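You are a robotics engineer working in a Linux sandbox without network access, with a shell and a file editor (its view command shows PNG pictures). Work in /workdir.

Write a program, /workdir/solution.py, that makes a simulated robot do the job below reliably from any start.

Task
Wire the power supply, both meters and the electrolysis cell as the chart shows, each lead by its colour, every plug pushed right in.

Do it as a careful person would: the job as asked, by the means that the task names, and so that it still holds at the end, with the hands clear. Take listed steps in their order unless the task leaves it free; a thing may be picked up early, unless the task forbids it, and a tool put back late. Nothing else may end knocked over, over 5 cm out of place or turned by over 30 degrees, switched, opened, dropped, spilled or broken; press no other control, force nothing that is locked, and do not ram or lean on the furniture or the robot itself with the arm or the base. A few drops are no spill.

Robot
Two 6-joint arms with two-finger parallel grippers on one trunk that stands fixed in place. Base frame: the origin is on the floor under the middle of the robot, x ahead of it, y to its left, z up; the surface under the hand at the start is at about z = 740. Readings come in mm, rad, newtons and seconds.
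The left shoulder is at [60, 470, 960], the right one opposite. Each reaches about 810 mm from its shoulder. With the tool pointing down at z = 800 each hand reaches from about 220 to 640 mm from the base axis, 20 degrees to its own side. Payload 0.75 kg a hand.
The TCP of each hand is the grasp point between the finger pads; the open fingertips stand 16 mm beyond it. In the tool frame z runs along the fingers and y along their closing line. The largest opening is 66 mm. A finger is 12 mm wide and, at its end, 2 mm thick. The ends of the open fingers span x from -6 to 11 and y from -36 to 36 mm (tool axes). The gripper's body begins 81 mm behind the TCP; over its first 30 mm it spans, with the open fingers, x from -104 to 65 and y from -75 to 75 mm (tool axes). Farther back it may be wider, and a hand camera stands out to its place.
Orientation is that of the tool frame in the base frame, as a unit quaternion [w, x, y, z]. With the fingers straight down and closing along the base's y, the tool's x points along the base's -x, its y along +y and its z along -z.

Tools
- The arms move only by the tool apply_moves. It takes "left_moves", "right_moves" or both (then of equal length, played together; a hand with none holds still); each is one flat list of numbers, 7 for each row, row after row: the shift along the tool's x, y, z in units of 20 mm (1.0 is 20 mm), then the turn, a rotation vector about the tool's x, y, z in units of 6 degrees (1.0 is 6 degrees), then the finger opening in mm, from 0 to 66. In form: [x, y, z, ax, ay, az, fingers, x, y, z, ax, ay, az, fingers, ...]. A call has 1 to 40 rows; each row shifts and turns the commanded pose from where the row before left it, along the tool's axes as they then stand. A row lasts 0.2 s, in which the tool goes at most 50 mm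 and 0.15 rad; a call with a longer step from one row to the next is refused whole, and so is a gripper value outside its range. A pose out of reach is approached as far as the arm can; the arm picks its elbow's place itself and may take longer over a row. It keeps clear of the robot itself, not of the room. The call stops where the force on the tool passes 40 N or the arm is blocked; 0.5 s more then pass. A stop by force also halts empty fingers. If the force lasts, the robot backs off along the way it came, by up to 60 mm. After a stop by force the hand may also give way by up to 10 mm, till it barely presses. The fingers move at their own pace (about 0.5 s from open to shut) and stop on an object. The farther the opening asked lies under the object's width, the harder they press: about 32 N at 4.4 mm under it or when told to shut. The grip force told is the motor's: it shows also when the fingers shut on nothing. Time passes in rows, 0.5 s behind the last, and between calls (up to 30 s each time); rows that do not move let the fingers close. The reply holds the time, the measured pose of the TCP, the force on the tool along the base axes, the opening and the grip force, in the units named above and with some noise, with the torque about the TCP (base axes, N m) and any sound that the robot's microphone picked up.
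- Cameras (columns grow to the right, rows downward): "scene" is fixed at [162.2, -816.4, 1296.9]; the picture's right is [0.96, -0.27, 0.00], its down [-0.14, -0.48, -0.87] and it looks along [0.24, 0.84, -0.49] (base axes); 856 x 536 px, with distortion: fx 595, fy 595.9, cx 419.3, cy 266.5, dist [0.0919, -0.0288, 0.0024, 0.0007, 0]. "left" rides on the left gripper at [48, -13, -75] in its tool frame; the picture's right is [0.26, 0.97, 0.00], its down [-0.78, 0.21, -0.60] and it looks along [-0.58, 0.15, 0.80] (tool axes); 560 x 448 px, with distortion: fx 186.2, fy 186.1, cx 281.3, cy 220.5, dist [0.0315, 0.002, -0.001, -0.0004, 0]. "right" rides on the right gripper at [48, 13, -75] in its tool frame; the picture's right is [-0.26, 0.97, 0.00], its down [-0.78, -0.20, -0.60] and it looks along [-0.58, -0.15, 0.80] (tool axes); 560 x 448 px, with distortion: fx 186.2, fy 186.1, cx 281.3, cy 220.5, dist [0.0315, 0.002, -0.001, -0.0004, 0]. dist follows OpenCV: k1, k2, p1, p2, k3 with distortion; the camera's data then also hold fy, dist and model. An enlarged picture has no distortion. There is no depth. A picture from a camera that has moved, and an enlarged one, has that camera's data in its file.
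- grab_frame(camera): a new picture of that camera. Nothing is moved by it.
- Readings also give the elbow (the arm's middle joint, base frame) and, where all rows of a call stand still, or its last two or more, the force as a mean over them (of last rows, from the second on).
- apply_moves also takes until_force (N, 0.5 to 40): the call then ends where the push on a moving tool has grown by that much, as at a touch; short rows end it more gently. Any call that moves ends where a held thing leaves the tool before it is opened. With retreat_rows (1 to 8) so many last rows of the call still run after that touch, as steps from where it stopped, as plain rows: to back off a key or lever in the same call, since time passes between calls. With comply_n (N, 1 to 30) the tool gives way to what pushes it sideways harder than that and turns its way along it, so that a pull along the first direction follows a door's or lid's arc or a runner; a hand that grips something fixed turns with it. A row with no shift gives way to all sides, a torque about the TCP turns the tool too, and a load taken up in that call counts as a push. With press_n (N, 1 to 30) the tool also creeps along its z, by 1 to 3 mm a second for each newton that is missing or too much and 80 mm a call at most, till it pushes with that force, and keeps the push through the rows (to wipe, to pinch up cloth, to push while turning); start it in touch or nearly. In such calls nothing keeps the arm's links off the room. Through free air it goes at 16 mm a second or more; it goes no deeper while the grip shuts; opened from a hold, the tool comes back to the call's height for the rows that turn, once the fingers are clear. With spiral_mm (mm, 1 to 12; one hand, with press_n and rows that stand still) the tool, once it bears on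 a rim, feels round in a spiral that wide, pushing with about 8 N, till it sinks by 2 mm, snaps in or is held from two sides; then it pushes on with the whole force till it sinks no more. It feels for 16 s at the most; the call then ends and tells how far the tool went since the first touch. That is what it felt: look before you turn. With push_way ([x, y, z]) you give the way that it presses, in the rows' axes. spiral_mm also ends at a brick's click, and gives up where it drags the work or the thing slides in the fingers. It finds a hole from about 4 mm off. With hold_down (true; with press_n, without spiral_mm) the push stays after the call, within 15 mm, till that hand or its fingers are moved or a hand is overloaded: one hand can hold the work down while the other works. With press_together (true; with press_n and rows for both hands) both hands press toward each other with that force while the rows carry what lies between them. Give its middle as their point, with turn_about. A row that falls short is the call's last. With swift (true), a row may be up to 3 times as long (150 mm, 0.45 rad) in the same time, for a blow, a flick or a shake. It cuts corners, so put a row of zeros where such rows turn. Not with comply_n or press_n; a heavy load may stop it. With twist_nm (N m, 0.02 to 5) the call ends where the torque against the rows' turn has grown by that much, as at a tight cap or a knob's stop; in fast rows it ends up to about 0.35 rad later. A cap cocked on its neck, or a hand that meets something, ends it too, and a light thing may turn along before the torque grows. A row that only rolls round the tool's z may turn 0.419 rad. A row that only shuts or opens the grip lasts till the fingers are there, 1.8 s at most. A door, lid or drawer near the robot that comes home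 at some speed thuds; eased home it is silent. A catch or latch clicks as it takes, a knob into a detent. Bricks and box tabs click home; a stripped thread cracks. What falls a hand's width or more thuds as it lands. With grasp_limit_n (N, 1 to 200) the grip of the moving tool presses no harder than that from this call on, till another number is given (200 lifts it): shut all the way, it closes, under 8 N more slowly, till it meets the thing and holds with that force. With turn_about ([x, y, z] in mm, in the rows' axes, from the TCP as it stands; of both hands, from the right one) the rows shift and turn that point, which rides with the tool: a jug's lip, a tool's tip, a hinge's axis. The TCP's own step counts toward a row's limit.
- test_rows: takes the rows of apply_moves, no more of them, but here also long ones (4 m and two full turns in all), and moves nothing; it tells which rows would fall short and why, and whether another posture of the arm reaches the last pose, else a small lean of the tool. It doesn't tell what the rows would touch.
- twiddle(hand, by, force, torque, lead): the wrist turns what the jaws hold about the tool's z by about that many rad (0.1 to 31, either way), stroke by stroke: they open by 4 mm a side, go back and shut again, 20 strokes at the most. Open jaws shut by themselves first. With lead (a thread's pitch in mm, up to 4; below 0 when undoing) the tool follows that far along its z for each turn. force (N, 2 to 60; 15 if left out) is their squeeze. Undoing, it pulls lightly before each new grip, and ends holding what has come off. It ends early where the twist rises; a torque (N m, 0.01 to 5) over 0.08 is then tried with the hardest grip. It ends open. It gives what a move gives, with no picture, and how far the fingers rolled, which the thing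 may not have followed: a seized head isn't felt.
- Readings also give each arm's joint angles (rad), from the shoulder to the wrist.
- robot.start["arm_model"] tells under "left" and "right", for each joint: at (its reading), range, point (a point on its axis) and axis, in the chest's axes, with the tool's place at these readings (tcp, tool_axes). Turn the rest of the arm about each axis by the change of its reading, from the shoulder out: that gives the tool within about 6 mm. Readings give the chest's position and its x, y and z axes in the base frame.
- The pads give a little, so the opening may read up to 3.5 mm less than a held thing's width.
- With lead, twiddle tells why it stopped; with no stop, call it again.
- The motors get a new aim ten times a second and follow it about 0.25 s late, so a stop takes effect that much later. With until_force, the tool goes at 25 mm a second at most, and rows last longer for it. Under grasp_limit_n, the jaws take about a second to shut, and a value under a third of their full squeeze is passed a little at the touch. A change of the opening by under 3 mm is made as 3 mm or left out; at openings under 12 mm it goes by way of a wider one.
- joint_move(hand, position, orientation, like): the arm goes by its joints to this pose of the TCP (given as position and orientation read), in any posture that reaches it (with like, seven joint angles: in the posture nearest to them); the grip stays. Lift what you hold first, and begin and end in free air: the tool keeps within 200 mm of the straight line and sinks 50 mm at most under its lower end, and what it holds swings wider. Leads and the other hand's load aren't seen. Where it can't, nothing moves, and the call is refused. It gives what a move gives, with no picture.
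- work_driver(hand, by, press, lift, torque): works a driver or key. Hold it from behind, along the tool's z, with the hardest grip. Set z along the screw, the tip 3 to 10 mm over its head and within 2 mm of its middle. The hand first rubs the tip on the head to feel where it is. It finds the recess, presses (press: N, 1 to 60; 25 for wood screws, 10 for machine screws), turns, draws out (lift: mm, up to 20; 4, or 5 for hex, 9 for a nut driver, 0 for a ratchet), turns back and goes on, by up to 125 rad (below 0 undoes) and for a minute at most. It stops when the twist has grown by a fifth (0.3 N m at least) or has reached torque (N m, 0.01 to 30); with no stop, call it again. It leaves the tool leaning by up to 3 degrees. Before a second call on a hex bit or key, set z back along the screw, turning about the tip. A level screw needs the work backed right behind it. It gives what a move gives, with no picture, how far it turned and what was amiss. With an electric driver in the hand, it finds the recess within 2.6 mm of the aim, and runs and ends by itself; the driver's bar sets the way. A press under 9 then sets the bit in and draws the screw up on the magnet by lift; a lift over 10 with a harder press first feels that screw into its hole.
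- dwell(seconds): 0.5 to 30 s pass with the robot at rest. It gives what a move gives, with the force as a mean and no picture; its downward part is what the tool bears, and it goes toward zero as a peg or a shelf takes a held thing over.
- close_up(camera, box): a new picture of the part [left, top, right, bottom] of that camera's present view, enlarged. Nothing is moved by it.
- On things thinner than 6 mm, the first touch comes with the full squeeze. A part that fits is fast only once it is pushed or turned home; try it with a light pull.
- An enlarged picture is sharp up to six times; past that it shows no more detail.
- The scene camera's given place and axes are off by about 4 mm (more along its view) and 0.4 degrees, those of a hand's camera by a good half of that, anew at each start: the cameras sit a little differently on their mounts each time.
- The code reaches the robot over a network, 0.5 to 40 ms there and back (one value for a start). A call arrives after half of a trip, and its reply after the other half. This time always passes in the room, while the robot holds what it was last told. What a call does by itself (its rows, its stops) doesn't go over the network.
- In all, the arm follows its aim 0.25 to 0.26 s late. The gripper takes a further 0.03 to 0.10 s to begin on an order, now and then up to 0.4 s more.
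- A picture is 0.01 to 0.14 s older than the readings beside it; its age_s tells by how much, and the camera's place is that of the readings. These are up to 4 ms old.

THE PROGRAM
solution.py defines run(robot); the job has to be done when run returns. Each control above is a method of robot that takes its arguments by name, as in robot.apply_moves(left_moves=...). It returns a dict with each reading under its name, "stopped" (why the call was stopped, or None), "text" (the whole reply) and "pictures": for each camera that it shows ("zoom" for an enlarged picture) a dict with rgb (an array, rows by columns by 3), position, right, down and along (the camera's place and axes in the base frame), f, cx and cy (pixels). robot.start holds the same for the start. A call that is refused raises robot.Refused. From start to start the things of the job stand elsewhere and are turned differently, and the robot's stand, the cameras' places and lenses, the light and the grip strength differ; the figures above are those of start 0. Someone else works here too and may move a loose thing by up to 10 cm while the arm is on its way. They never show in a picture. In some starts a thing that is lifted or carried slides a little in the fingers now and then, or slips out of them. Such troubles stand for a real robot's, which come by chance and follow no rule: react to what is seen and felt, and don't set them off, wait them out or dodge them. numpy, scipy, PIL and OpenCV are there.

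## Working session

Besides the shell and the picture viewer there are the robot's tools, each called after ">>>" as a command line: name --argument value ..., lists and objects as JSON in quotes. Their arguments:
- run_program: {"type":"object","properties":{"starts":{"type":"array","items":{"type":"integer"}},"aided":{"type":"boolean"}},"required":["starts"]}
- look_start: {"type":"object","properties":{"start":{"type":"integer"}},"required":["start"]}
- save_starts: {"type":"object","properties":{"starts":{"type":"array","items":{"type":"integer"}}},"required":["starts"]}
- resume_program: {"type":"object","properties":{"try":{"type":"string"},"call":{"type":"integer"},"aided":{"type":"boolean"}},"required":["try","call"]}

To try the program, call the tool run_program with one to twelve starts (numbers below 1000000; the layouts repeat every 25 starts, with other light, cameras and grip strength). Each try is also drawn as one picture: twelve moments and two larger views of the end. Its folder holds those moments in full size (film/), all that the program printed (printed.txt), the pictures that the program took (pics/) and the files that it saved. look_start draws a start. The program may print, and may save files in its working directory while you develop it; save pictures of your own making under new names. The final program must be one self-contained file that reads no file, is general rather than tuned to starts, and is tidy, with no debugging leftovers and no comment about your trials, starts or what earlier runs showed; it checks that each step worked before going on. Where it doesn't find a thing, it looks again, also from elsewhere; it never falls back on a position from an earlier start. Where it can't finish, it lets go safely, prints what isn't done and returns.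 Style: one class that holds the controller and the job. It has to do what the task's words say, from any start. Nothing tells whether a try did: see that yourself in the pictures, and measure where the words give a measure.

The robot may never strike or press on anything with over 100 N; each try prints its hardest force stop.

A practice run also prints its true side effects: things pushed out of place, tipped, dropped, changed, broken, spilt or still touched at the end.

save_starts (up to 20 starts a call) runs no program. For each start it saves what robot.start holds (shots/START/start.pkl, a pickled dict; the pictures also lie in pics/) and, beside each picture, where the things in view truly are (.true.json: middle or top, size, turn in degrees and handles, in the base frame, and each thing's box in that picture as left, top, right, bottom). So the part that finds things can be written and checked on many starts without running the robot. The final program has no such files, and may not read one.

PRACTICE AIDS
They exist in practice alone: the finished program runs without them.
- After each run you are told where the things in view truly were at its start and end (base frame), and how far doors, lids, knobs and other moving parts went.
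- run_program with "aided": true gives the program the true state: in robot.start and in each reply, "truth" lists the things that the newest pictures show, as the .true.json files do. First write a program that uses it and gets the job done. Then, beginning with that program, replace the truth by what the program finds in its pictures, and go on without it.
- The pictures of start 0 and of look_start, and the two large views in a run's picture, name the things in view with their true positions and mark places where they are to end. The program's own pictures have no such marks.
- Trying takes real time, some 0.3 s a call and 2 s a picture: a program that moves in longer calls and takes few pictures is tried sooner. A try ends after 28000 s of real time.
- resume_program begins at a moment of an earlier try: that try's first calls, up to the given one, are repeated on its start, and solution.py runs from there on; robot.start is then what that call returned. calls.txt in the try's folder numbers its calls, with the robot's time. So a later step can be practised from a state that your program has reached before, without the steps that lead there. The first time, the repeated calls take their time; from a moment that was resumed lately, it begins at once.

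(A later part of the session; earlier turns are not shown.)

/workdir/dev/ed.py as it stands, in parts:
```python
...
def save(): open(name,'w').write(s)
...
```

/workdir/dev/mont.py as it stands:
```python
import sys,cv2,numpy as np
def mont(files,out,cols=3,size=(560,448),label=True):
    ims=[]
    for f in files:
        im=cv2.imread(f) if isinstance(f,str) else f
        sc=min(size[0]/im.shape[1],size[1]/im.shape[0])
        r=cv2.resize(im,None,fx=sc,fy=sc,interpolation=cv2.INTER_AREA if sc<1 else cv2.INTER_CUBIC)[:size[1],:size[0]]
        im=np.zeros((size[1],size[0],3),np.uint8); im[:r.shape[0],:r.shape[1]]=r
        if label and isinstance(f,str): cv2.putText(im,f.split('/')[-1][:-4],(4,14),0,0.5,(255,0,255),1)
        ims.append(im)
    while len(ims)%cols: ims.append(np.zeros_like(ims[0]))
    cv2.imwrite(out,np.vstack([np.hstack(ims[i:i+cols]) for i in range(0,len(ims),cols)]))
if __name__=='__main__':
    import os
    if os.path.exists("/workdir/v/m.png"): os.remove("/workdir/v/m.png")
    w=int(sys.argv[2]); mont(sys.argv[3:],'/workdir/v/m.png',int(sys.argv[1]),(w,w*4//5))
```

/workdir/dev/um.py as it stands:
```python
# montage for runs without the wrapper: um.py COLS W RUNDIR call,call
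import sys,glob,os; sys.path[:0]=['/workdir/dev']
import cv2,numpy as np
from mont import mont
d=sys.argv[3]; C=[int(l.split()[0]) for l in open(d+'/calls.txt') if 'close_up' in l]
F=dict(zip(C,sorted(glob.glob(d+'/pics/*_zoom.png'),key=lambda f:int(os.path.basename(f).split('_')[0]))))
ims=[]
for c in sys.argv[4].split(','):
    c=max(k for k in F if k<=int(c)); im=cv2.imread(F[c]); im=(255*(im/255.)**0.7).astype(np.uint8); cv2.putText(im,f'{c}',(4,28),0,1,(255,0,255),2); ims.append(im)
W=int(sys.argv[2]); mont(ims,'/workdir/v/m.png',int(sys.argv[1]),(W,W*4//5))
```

```bash
cd /workdir && sed -n 1100,1664p solution.py
```

```text
            along, aside, above = np.moveaxis((fingers - middle) @ axes_along(inward).T, -1, 0)
            if np.any((along > -TIP - 4) & (np.hypot(aside, above) < 9)):
                return np.inf
        drawn = plug[0] - 28 * plug[1], plug[1]
        return self.strain(arm, (position, axes), self.grasp_pose(plug, grasp, back=12, above=38),
                           self.grasp_pose(drawn, grasp, above=10))

    def plan(self, plug, socket):
        """The arm, grasp and roll that serve to take a plug and to push it in, or None."""
        options = []
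        for arm, tilt in product(self.arms, TILTS):
            cost = self.grasp_strain(arm, plug, Grasp(tilt)) + abs(tilt - 27) / 40
            if np.isfinite(cost):
                further, roll = self.plan_roll(arm, tilt, socket)
                if np.isfinite(further):
                    options.append((cost + further, arm, Grasp(tilt), roll))
        return min(options, key=lambda option: option[0])[1:] if options else None

    def pairs(self):
        """The loose plug that is meant for each open socket, so that no lead gets twisted."""
        pairs = {}
        for colour, plugs in self.loose.items():
            sockets = self.unwired(colour)
            if len(plugs) == 1:
                middle = plugs[0][0]
                sockets.sort(key=lambda socket: np.linalg.norm(self.socket(socket)[0] - middle))
            pairs.update(zip(sockets, sorted(plugs, key=lambda plug: -plug[0][1])))
        return pairs

    def ends(self, colour, waiting):
        """A lead's two plugs when all but the waiting ones are in their sockets."""
        return [waiting.get(socket) or self.plug_at(socket, PIN) for socket in CHART[colour]]

    def in_way(self, socket, colour, waiting):
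        """The points of a lead that could lie over the plug for a socket."""
        points = lead_between(self.ends(colour, waiting), CORD_LENGTHS[colour])
        if socket in CHART[colour]:
            return points[:-45] if CHART[colour].index(socket) else points[45:]
        return points

    def next_socket(self):
        """The first socket of the order that covers loose plugs least and drags them least."""
        pairs = self.pairs()

        def waiting(left):
            return {socket: pairs[socket] for socket in left}

        @lru_cache(None)
        def covered(socket, colour, left):
            return cover(pairs[socket], self.in_way(socket, colour, waiting(left))) ** 2 / 30

        @lru_cache(None)
        def span(colour, left):
            first, second = self.ends(colour, waiting(left))
            return first[0][1] - second[0][1]

        @lru_cache(None)
        def cost_from(socket, left):
            own, rest = COLOURS[socket], left - {socket}
            lying = {colour: left.intersection(CHART[colour]) for colour in CHART}
            cost = sum(covered(socket, colour, ends) * (0.3 if len(ends) == 2 else 1)
                       for colour, ends in lying.items())
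            if len(lying[own]) == 2:
                before, after = span(own, lying[own]), span(own, lying[own] - {socket})
                cost += 0.15 * abs(after - before - 30) + 0.5 * max(0, 50 - after)
                cost += sum(covered(other, own, lying[own]) for other in left - lying[own])
            return cost + min((cost_from(other, rest) for other in rest), default=0)

        return min(pairs, key=lambda socket: ((self.setbacks[socket] + self.relays[socket]) // 4,
                                              cost_from(socket, frozenset(pairs))))

    def grasps(self, plug, forward):
        """The arms and grasps that can take a plug from the table, the plainest first."""
        tilts = (25, 12, 38, 0, 48, 60) if hangs(plug) else (25, 12, 38, 0, 48)
        options = product(tilts, (0, -25, 25, -42, 42), (0, 180), (0, -16, 16))
        arms = sorted(self.arms, key=lambda arm: -arm.side * plug[0][1])
        for tilt, skew, turn, roll in sorted(options, key=lambda option: np.abs(
                np.subtract(option, (25, 0, 0, 0))) @ (0.5, 1, 0.1, 2.5)):
            for arm in arms:
                grasp = Grasp(tilt, turn + skew, roll, forward)
                if np.isfinite(self.grasp_strain(arm, plug, grasp)):
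                    yield arm, grasp

    def cords(self, socket, waiting):
        """The points of all leads that could lie over the plug for a socket."""
        return np.vstack([self.in_way(socket, colour, waiting) for colour in CHART])

    def spots(self, plug, socket, toll):
        """Places to lay the plug for a socket at, the clearest first; each mm costs the toll."""
        mouth = self.socket(socket)[0]
        now, later = self.cords(socket, self.pairs()), self.cords(socket, {})
        backs = 90, 110, 130, 160, np.clip(mouth[0] - plug[0][0] + 20, 70, 190)
        asides = np.r_[np.arange(-90, 91, 15), np.linspace(0, mouth[1] - plug[0][1], 7)]
        spots = [np.array([mouth[0] - back, plug[0][1] + aside, PLUG_Z])
                 for back, aside in product(backs, asides) if abs(aside) >= 30]
        return sorted(spots, key=lambda spot: (
            cover((spot, level(0)), now) + 0.6 * cover((spot, level(0)), later)
            + toll * np.linalg.norm(spot - plug[0]) + 0.05 * abs(spot - mouth)[1]))

    def plan_relay(self, plug, socket, ways, tangled):
        """One of the ways (arm, grasp) to take a plug, and a place and grasp for laying it down.

        From there the plug can be wired, or else it is at least nearer to its socket. A tangled
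        plug goes only a short way, as it may drag a cord along.
        """
        heading, spots = heading_of(plug[1]), self.spots(plug, socket, 0.8 if tangled else 0.15)
        ahead = level(heading - np.clip(heading, -1.6, 1.6))
        good = (spot for spot in spots if tangled or all(
            self.plan((spot + [0, aside, 0], level(0)), socket) for aside in (-15, 15)))
        nearer = sorted(spots, key=lambda spot: abs(spot - self.socket(socket)[0])[1])
        for spot in chain(good, nearer):
            for arm, grasp in ways:
                laying = Grasp(min(grasp.tilt, 42), 180 * (grasp.turn > 90), 0, grasp.forward)
                if np.isfinite(self.grasp_strain(arm, (spot, ahead), laying)):
                    return arm, grasp, (spot, ahead), laying
        raise Trouble("there is no place to lay the plug at")

    # ---------------------------------------------------------------- handling

    def take(self, arm, colour, plug, grasp):
        """Picks a plug up from the table."""
        def pose(back=0.0, above=0.0):
            return self.grasp_pose(plug, grasp, arm.pad, back, above)

        def lower(above, give):
            position, axes = pose(above=above)
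            return self.slide(arm, arm.pad, position + axes @ arm.pad, -UP, 3.0, give)

        self.fresh.clear()
        # The fingers come from behind nearly shut, so that they part any cords over the plug.
        unsure = 0.0 if arm.holds else 5.0
        low, high = sorted((0.0, PLUG_Z - plug[0][2]))
        high, low = high + unsure, -4 if hangs(plug) else low - 10
        arm.grip = AJAR
        self.move(arm, pose(22, high + 30), pose(22, high + 19), pose(0, high + 18), step=7)
        skew = abs(np.tan(np.radians(grasp.turn)))
        for opening in (NARROW + unsure + 3 * (colour == "black"), OPEN + 6):
            self.set_grip(arm, opening + 17 * skew)
            pressed = lower(high + 4, 8) or lower(low, 2.6)
            if (self.pose(arm)[0] - pose()[0])[2] < high + 6 + abs(grasp.roll) / 4:
                break
            self.move(arm, pose(above=high + 20), step=4, free=False)
        else:
            raise Trouble(f"something is in the fingers' way at the {colour} plug")
        self.play(arm, [(arm.command[0] + pressed * UP, arm.command[1])])
        self.shut(arm)
        if not 8.5 < self.width(arm) < 12.5:
            raise Trouble("the fingers didn't close on the plug alone")
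        position, axes = self.pose(arm)
        direction = unit(np.cross(axes[:, 1], axes_along(plug[1])[2]))
        direction = axes.T @ direction * np.sign(direction @ plug[1])
        arm.held = arm.pad - (HANDLE + grasp.forward) * direction, direction
        arm.taken, arm.nearer = (position, axes), NEARER
        self.move(arm, *[(position + above * UP - back * plug[1], axes)
                         for back, above in ((0, 6), (25, 10), (32, 28))], step=10)
        if self.sight_held(arm, colour) and grasp == Grasp(grasp.tilt) and not hangs(plug):
            middle, direction = arm.held
            arm.holds.append(middle + (PAD - middle) @ direction * direction)
            arm.pad = PAD + np.clip(np.median(arm.holds, 0) - PAD, -6, 6)

    def shut(self, arm):
        """Closes the fingers gently, and then grips hard."""
        self.set_grip(arm, SHUT, grasp_limit_n=15)
        self.set_grip(arm, SHUT, grasp_limit_n=200)

    def check_held(self, arm):
        if self.width(arm) < 7:
            raise Trouble("the plug slipped out of the fingers")

    def draw_nearer(self, arm, share):
        """Takes the held plug to be nearer to the hand's camera by a share of its distance."""
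        middle, direction = arm.held
        arm.held = middle + share * (arm.camera.position - middle), direction

    def sight_held(self, arm, colour):
        """Measures how the plug sits in the fingers. Gives how far it is from what was thought."""
        self.check_held(arm)
        position, axes = self.pose(arm)
        plug = position + axes @ arm.held[0], axes @ arm.held[1]
        view = self.look_at(arm, [plug[0] - 27 * plug[1], plug[0] + 20 * plug[1]], 10)
        plug = view.position + (plug[0] - view.position) / (1 - arm.nearer), plug[1]
        near = np.sign(arm.camera.position[1])

        def visible(points):
            return (points[:, 0] < -17) | ((points[:, 0] > 3) & (points[:, 1] * near < 2))

        def fit(pitch, doubt):
            start = varied(plug, np.array([0, 0, -HANDLE * pitch, 0, pitch]))
            _, start = best_start(view, colour, start, np.arange(-12, 12.1),
                                  np.arange(-3, 3.1, 0.75), [0])
            return fit_plug(view, colour, plug, np.array([3, 2, 2, 0.015, doubt]), start, visible)

        # The plug is taken to have pivoted between the pads only where that fits plainly better.
        fits = [fit(0, 0.03)]
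        for pitch in (0,) if fits[0][1] > 0.5 else (0, -0.3, 0.3):
            pivoted, share = fit(pitch, 0.2)
            fits.append((pivoted, share - (0.06 if pivoted[1] @ plug[1] < 0.99 else 1)))
        plug, share = max(fits, key=lambda found: found[1])
        arm.snagged = snagged(view, colour, plug)
        if share < 0.4:
            return 0.0
        before, arm.held = arm.held, (axes.T @ (plug[0] - position), axes.T @ plug[1])
        self.draw_nearer(arm, arm.nearer)
        return np.linalg.norm(np.subtract(arm.held, before), axis=1) @ (1, 80)

    def lay_down(self, arm, pose):
        self.travel(arm, (pose[0] + 24 * UP, pose[1]), near=110)
        self.move(arm, (pose[0] + UP, pose[1]), step=8, free=False)
        self.let_go(arm)

    def let_go(self, arm):
        """Opens the fingers and draws them away."""
        self.set_grip(arm, OPEN)
        arm.held = None
        position, axes = self.pose(arm)
        self.move(arm, *[(position - back * axes[:, 2], axes) for back in (20, 45)], step=12)

    def tip(self, arm, socket):
        """Where the held plug's tip is by the readings: into the socket, to its left, above it."""
        position, axes = self.pose(arm)
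        mouth, inward = self.socket(socket)
        return axes_along(inward) @ (position + axes @ (arm.held[0] + TIP * arm.held[1]) - mouth)

    def depth(self, arm, socket):
        return self.tip(arm, socket)[0]

    def enter(self, arm, colour, socket, roll):
        """Brings the held plug to a socket, leads its pin into the mouth and pushes it in."""
        def pose(depth, aside=0.0, above=0.0):
            middle, inward = self.plug_at(socket, depth)
            plug = middle + [0, aside, above] @ axes_along(inward), inward
            return self.carrying(arm.held, plug, roll)

        def advance(depth, aside, above, step, give):
            mouth, inward = self.socket(socket)
            target = mouth + [depth, aside * arm.side, above] @ axes_along(inward)
            self.slide(arm, arm.held[0] + TIP * arm.held[1], target, inward, step, give)

        def sees_socket(depth, aside, above):
            self.move(arm, pose(-34, aside * arm.side, above),
                      pose(depth, aside * arm.side, above), step=8)
            self.check_held(arm)
            return self.sight_sockets(arm, [socket], 10) or self.sight_sockets(arm, [socket], 16)

        def gets_in(force, most, least_depth):
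            self.push(arm, socket, force, most)
            if self.snapped:
                return True
            self.check_held(arm)
            seen = self.sight_sockets(arm, [socket], 10)
            depth, *off = self.tip(arm, socket)
            if seen and -8 < depth <= least_depth:
                self.learn_from_rim(arm, socket)
            return depth > least_depth and (np.linalg.norm(off) < 5 or most == FIRM)

        if self.collides(pose(PIN), 0):
            raise Trouble(f"the {colour} plug is held so that the hand would touch a device")
        self.travel(arm, pose(-36, -3 * arm.side, 25))
        self.snapped = False
        for aim in AIMS:
            if not any(sees_socket(*place) for place in OUTLOOKS):
                raise Trouble(f"the socket of the {socket[0]} isn't where it was")
            for _ in range(3):
                self.move(arm, pose(-26), pose(-15, 0, 1), step=4)
                if self.sight_held(arm, colour) < 3.5:
                    break
            if not self.sight_sockets(arm, [socket], 5):
                self.sight_sockets(arm, [socket], 14)
            advance(-5, *aim, 2.5, 8)
            self.sight_sockets(arm, [socket], 3)
            advance(5.5, *aim, 2.0, 4.0)
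            self.loosen(socket[0], 3, 0.5, 0.005)
            self.sight_sockets(arm, [socket], 6)
            self.entered.add(socket)
            # A pin that is in the mouth goes on under a light push; one on the rim doesn't.
            if (gets_in(6, 9, np.clip(self.depth(arm, socket) + 4, 1, 4.5))
                    and (self.snapped or gets_in(8.5, FIRM, 8))):
                return
            self.move(arm, pose(-10), step=4, free=False)
        raise Trouble(f"the {colour} plug didn't find its socket")

    def learn_from_rim(self, arm, socket):
        """Corrects how far the held plug is from the camera, as its pin rests on the rim."""
        inward = self.pose(arm)[1].T @ self.socket(socket)[1]
        share = 0.8 * self.depth(arm, socket) / ((arm.held[0] - arm.camera.position) @ inward)
        share = np.clip(arm.nearer + share, NEARER - 0.06, NEARER + 0.08) - arm.nearer
        arm.nearer += share
        self.draw_nearer(arm, share)

    def push(self, arm, socket, force, most):
        """Pushes the held plug along its socket, harder and harder, till it snaps home or sticks.

        The joints are springs, so a force is made by commanding each beyond its place. The plug
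        is rocked, and held nose up against the load that dips it, so that it can't jam. A device
        that gives way comes to lie square to its rail.
        """
        mouth, inward = self.socket(socket)
        heading, tip = heading_of(inward), arm.held[0] + TIP * arm.held[1]
        axes = self.pose(arm)[1]
        axes = rotation(np.cross(axes @ arm.held[1], inward)) @ axes
        _, line, height = self.tip(arm, socket)
        lift = twist = 0.0

        def given_way():
            depth, aside, _ = self.tip(arm, socket) - [0, line, 0]
            squared = max((depth - 13) / 150, aside / PIVOT * np.sign(heading))
            swung = np.clip(aside, *sorted((0, PIVOT * heading)))
            turn = -np.sign(heading) * np.clip(squared, 0, abs(heading))
            return depth, swung, aside - swung, turn

        for stroke in range(24):
            position, now = self.pose(arm)
            depth, _, stray, turn = given_way()
            point = np.r_[(position + now @ tip)[:2], mouth[2] + 0.3 * height]
            nose_up = -axes_along(inward)[1] * np.radians(0.1 + 0.08 * force)
            goal = rotation(UP * turn) @ rotation(nose_up) @ axes
            if stroke:
                lift = np.clip(lift + 0.8 * (point - goal @ tip - position)[2], -6, 6)
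                twist = np.clip(twist + 0.6 * turn_of(goal @ now.T)[2], -0.06, 0.06)
            goal = rotation(UP * twist) @ goal
            pose = point + 2 * inward + lift * UP - goal @ tip, goal
            joints = self.joints_for(arm, pose, arm.joints)
            if joints is None:
                break
            last, force = self.snapped, 18 if self.snapped else force
            jacobian = forward(arm, joints)[2]
            way = np.sign(np.linalg.lstsq(jacobian, np.r_[inward, 0, 0, 0], rcond=None)[0])
            rock = (min(force, 27) - 6) * np.array([0, 0.16 * (-1) ** stroke, 0.28])
            load = force, -np.clip(0.5 * stray, -3, 3), -0.3 * rock[2]
            loads = np.outer([0.7, 1, 1, 1, 0.6], load) + np.outer([0, 1, -1, 0, 0], rock)
            torques = [jacobian.T @ np.r_[load, np.cross(goal @ tip, load)]
                       for load in loads @ axes_along(level(heading + turn))]
            self.play(arm, [self.aim(arm, joints + torque / STIFFNESS, way) for torque in torques])
            if self.depth(arm, socket) < depth + 2:
                force += 2.5
            depth, _, above = self.tip(arm, socket)
            tips = force > 20 and above > max(height, 0) + 3
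            stuck = force > most or depth > 38 or tips or "force" in (self.reading["stopped"] or "")
            if last or self.width(arm) < 7 or (stuck and not self.snapped):
                break
        self.play(arm, [self.aim(arm, arm.joints, 0)] * 2)
        depth, swung, _, turn = given_way()
        shift = [max(0.0, depth - (17 if self.snapped else 12)), swung, 0] @ axes_along(inward)
        self.state[self.slots[socket[0]]][2] += turn
        self.state[self.slots[socket[0]]][:2] += (mouth + shift - self.socket(socket)[0])[:2]
        self.loosen(socket[0], *most * np.array([0.35, 0.15, 0.002]))

    def sight_plugged(self, arm, colour, socket):
        """Looks how deep a plug is in its socket. Gives None if the socket is empty."""
        disc = self.sight_device(arm, socket).get(socket)
        home = self.plug_at(socket, PIN)
        view = self.look_at(arm, [home[0]], 36)

        def visible(points):
            return points[:, 0] < (-4 if colour == "black" else TIP)

        contrast, start = best_start(view, colour, home, np.arange(-14, 2.1, 1),
                                     np.arange(-2, 2.1, 1), [0], visible)
        doubt = np.array([8, 1, 0.3, 0.03, 0.01])
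        plug, share = fit_plug(view, colour, home, doubt, start, visible)
        if share > 0.4 and contrast > 0.1:
            return PIN + (plug[0] - home[0]) @ home[1]
        if disc is None or disc.share < 0.9:             # something covers the socket
            return PIN if socket in self.home else 10.0
        return None

    def retake(self, arm, socket, depth):
        """Takes hold of a plug that is part of the way in. Tells whether it is there."""
        (cost, roll), tilt = min(((self.plan_roll(arm, tilt, socket), tilt) for tilt in TILTS),
                                 key=lambda option: option[0][0] + abs(option[1] - 27) / 40)
        if not np.isfinite(cost):
            raise Trouble("the socket is out of this arm's reach")
        plug = self.plug_at(socket, depth)
        position, axes = self.carrying(self.held_at(tilt), plug, roll)
        position = position - axes @ (arm.pad - PAD)
        arm.grip = OPEN
        self.travel(arm, (position - 45 * axes[:, 2], axes))
        self.move(arm, (position - 14 * axes[:, 2], axes), step=8)
        self.sight_sockets(arm, [socket], 5)
        shift = self.plug_at(socket, depth)[0] - plug[0]
        self.slide(arm, np.zeros(3), position + shift, axes[:, 2], 3.0, 6)
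        self.shut(arm)
        position, axes = self.pose(arm)
        arm.held, arm.taken = (axes.T @ (plug[0] + shift - position), axes.T @ plug[1]), None
        return self.width(arm) > 7

    def seat(self, arm, colour, socket):
        """Sees to it that a plug which is in its socket gets right home."""
        for pushes in range(6):
            depth = self.sight_plugged(arm, colour, socket)
            if depth and depth > PIN - 0.9 - 0.45 * pushes and (socket in self.home or pushes > 2):
                return self.home.add(socket)
            if depth is None or depth < PIN - 3:
                self.home.discard(socket)
            if depth is None or not self.retake(arm, socket, depth):
                self.plugged.discard(socket)
                self.home.discard(socket)
                self.loose[colour].append(self.plug_at(socket, -20))
                self.fresh.clear()
                raise Trouble(f"the {colour} plug is out of its socket")
            self.snapped = socket in self.home
            self.push(arm, socket, 8.5, FIRM)
            self.leave_in(arm, socket)
        raise Trouble(f"the {colour} plug doesn't go home")

    def leave_in(self, arm, socket):
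        """Lets go of a plug that is in its socket."""
        self.plugged.add(socket)
        if self.snapped:
            self.home.add(socket)
        self.let_go(arm)

    # ---------------------------------------------------------------- the job

    def relay(self, plug, socket, tangled=False):
        """Takes the plug for a socket and lays it down at a better place."""
        colour, tries = COLOURS[socket], self.setbacks[socket]
        self.setbacks[socket] += 1
        tangled |= tries > 0 or cover(plug, self.cords(socket, self.pairs())) > 35
        forwards = np.roll((0, 7, -6, 0), -tries)[:3]
        ways = list(islice(chain(*(self.grasps(plug, forward) for forward in forwards)), 12))
        if not ways:
            self.distrust(colour, plug)
            raise Trouble(f"the {colour} plug lies where no hand can take it")
        arm, grasp, _, _ = self.plan_relay(plug, socket, ways, tangled and self.relays[socket] < 3)
        seen, covered = self.sight_loose(arm, colour, plug, grasp)
        self.take(arm, colour, seen, grasp)
        self.lay_aside(arm, grasp, seen, socket, tangled or covered)

    def lay_aside(self, arm, grasp, plug, socket, tangled):
        """Lays a plug that has just been taken down elsewhere, and looks what that has moved.

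        If a cord has come up with it, it first goes straight down, so that the cord springs back.
        """
        tangled = (tangled and self.relays[socket] < 3) or (arm.snagged and self.relays[socket] < 6)
        self.snags[socket] += tangled and arm.snagged
        if arm.snagged and self.snags[socket] % 2:
            ahead = level(heading_of(plug[1]))
            spot, laying = (np.r_[plug[0][:2], PLUG_Z] - 32 * ahead, ahead), grasp
        else:
            _, _, spot, laying = self.plan_relay(plug, socket, [(arm, grasp)], tangled)
        self.lay_down(arm, self.grasp_pose(spot, laying, arm.pad))
        self.replace(COLOURS[socket], plug, [spot])
        self.setbacks[socket] = 0
        self.relays[socket] += 1
        if tangled and self.plugged:
            nearest = min(self.plugged,
                          key=lambda other: np.linalg.norm(self.socket(other)[0] - plug[0]))
            self.loosen(nearest[0], 3, 3, 0.03)
            self.sight_device(self.arm_for(nearest), nearest)
        self.search(COLOURS[socket])

    def wire(self, plug, socket):
        """Takes a plug and pushes it into its socket, unless it first has to be laid elsewhere."""
        colour, way = COLOURS[socket], self.plan(plug, socket)
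        if way is None or self.setbacks[socket] % 4:
            return self.relay(plug, socket)
        arm, grasp, roll = way
        self.sight_device(arm, socket)
        seen, covered = self.sight_loose(arm, colour, plug, grasp)
        if covered and self.relays[socket] < 3:
            return self.relay(seen, socket, tangled=True)
        self.setbacks[socket] += 1
        self.take(arm, colour, seen, grasp)
        if arm.snagged and self.relays[socket] < 4:
            return self.lay_aside(arm, grasp, seen, socket, tangled=True)
        self.enter(arm, colour, socket, roll)
        self.replace(colour, seen, [])
        self.setbacks[socket] = 0
        self.leave_in(arm, socket)
        self.seat(arm, colour, socket)
        if self.unwired(colour):
            self.search(colour)

    def wire_next(self):
        """Wires the plug whose turn it is; but first clears away any that its cord would cover."""
        if self.entered - self.plugged:
            return self.look_into(min(self.entered - self.plugged))
        socket = self.next_socket()
        colour, pairs = COLOURS[socket], self.pairs()
        if colour not in self.fresh:
            return self.search(colour)
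        mouth, inward = self.socket(socket)
        lead = lead_between(self.ends(colour, {**pairs, socket: None}), CORD_LENGTHS[colour])
        lanes = (mouth - np.outer(np.arange(0, 120, 4), inward),
                 lead[-36:] if CHART[colour].index(socket) else lead[:36])
        for other, plug in pairs.items():
            if (other != socket and self.relays[other] + self.setbacks[other] < 2
                    and max(cover(plug, lane) for lane in lanes) > 20):
                return self.relay(plug, other)
        self.wire(pairs[socket], socket)

    def arm_for(self, socket):
        """The arm that reaches a socket best."""
        def cost(arm):
            return (min(self.plan_roll(arm, tilt, socket)[0] for tilt in TILTS)
                    - 1e-3 * arm.side * self.socket(socket)[0][1])

        return min(self.arms, key=cost)

    def inspect(self, socket):
        """Looks at a plug that is in, and pushes it home if it isn't."""
        self.seat(self.arm_for(socket), COLOURS[socket], socket)

    def look_into(self, socket):
        """Looks whether a plug that the fingers have lost has stayed in its socket."""
        self.entered.discard(socket)
        if self.sight_plugged(self.arm_for(socket), COLOURS[socket], socket):
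            self.plugged.add(socket)
            self.inspect(socket)

    def put_back(self, arm):
        """Lays a plug that the hand still holds where it was taken from, and opens the fingers."""
        if arm.held and arm.taken and self.width(arm) > 7:
            position, axes = self.pose(arm)
            self.move(arm, (position - 25 * axes @ arm.held[1] + 2 * UP, axes), step=6, free=False)
            self.lay_down(arm, arm.taken)
        elif arm.grip < OPEN:
            self.let_go(arm)

    def attempt(self, step, *arguments):
        """Does a step; if that fails, frees the hands."""
        failures = Trouble, self.robot.Refused, ValueError, cv2.error
        try:
            step(*arguments)
        except failures as failure:
            print(f"A step failed: {failure}.")
            self.patience -= 20 if isinstance(failure, Stopped) else 1
            for arm in self.arms:
                for remedy in (self.put_back, self.let_go):
                    try:
                        remedy(arm)
                        break
                    except failures as hitch:
                        print(f"Freeing the {arm.name} hand failed: {hitch}.")

    def steps(self):
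        """The job's steps as they fall due, each with its arguments."""
        yield (self.survey,)
        for _ in range(3 if len(self.located) == len(DEVICES) else 0):
            for colour in filter(self.unwired, CHART):
                yield self.search, colour
            for _ in range(70):
                if self.pairs():
                    yield (self.wire_next,)
            for socket in sorted(self.plugged, key=lambda socket: self.socket(socket)[0][1]):
                yield self.inspect, socket
            if len(self.home) == 2 * len(CHART):
                return

    def run(self):
        """Wires all leads, looks every plug over at the end and takes the hands clear."""
        for step in self.steps():
            self.attempt(*step)
            if self.patience <= 0:
                break
        for arm in self.arms:
            self.attempt(self.park, arm)
        for (name, index), colour in COLOURS.items():
            if (name, index) not in self.home:
                print(f"Not done: no {colour} plug is home in socket {index + 1} of the {name}.")


def run(robot):
    Wiring(robot).run()
```

```bash
cd /workdir && tail -30 runs/041_start525/calls.txt | cut -c1-160; python3 dev/um.py 3 520 runs/041_start525 702,703,705,706,708,709
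```

```text
629 780.3 s apply_moves
630 780.4 s close_up
631 780.6 s close_up
632 784.9 s apply_moves
633 784.9 s close_up
634 785.1 s close_up
635 787.7 s apply_moves
636 787.8 s close_up
637 788.0 s close_up
638 791.2 s apply_moves
639 791.2 s close_up
640 791.5 s close_up
641 793.8 s apply_moves
642 793.8 s close_up
643 794.0 s close_up
644 798.6 s apply_moves
645 802.4 s apply_moves
646 802.5 s close_up
647 802.6 s close_up
648 805.2 s apply_moves
649 805.3 s close_up
650 805.5 s close_up
651 809.9 s apply_moves
652 809.9 s close_up
653 810.0 s close_up
654 812.7 s apply_moves
655 812.7 s close_up
656 812.9 s close_up
657 815.8 s apply_moves
658 817.3 s apply_moves
```

```bash
cd /workdir && cat dev/um.py; python3 - <<'E'
from PIL import Image, ImageDraw
ns=[702,703,705,706,708,709]
W=520;H=416
im=Image.new('RGB',(W*3,H*2))
for i,n in enumerate(ns):
    p=Image.open(f'runs/041_start525/pics/{n}_zoom.png').convert('RGB').resize((W,H))
    ImageDraw.Draw(p).text((5,5),str(n),fill=(255,0,255))
    im.paste(p,((i%3)*W,(i//3)*H))
im.save('v/m.png')
E
```

```text
# montage for runs without the wrapper: um.py COLS W RUNDIR call,call
import sys,glob,os; sys.path[:0]=['/workdir/dev']
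import cv2,numpy as np
from mont import mont
d=sys.argv[3]; C=[int(l.split()[0]) for l in open(d+'/calls.txt') if 'close_up' in l]
F=dict(zip(C,sorted(glob.glob(d+'/pics/*_zoom.png'),key=lambda f:int(os.path.basename(f).split('_')[0]))))
ims=[]
for c in sys.argv[4].split(','):
    c=max(k for k in F if k<=int(c)); im=cv2.imread(F[c]); im=(255*(im/255.)**0.7).astype(np.uint8); cv2.putText(im,f'{c}',(4,28),0,1,(255,0,255),2); ims.append(im)
W=int(sys.argv[2]); mont(ims,'/workdir/v/m.png',int(sys.argv[1]),(W,W*4//5))
```

View /workdir/v/m.png

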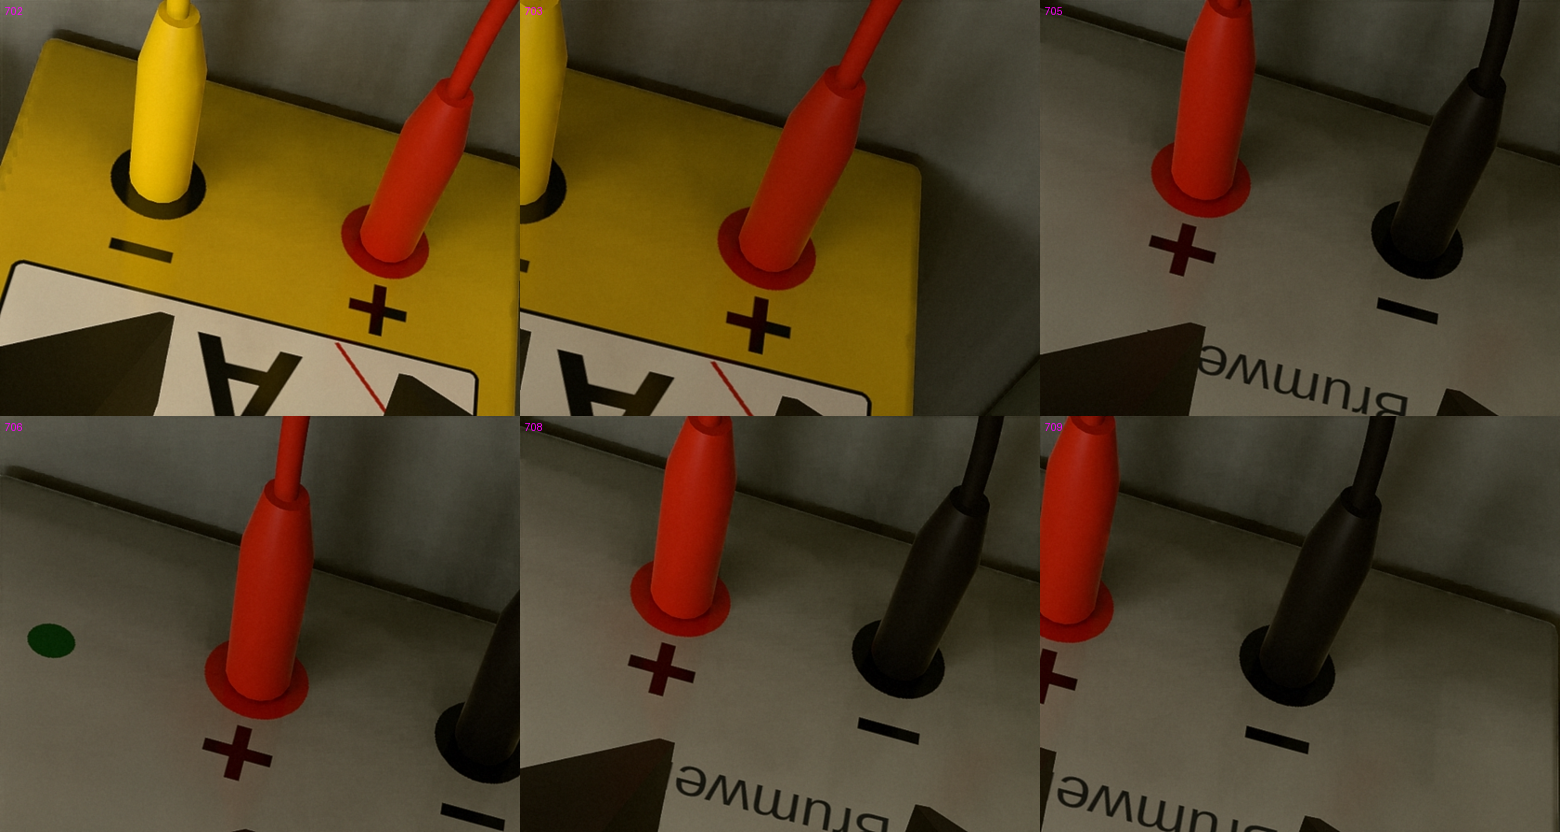

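```bash
cd /workdir && ls runs/041_start525/pics/*_zoom.png | sort -V | tail -22 | xargs -n1 basename | tr '\n' ' '; python3 - <<'E'
from PIL import Image, ImageDraw
import glob,os
fs=sorted(glob.glob('runs/041_start525/pics/*_zoom.png'),key=lambda f:int(os.path.basename(f).split('_')[0]))[-20:-8]
W=390;H=312
im=Image.new('RGB',(W*4,H*3))
for i,f in enumerate(fs):
    p=Image.open(f).convert('RGB').resize((W,H)).point(lambda v:int(255*(v/255)**0.7))
    ImageDraw.Draw(p).text((5,5),os.path.basename(f),fill=(255,0,255))
    im.paste(p,((i%4)*W,(i//4)*H))
im.save('v/m.png')
E
```

```text
676_zoom.png 677_zoom.png 679_zoom.png 680_zoom.png 682_zoom.png 683_zoom.png 685_zoom.png 686_zoom.png 688_zoom.png 689_zoom.png 691_zoom.png 692_zoom.png 694_zoom.png 695_zoom.png 698_zoom.png 699_zoom.png 702_zoom.png 703_zoom.png 705_zoom.png 706_zoom.png 708_zoom.png 709_zoom.png 
```

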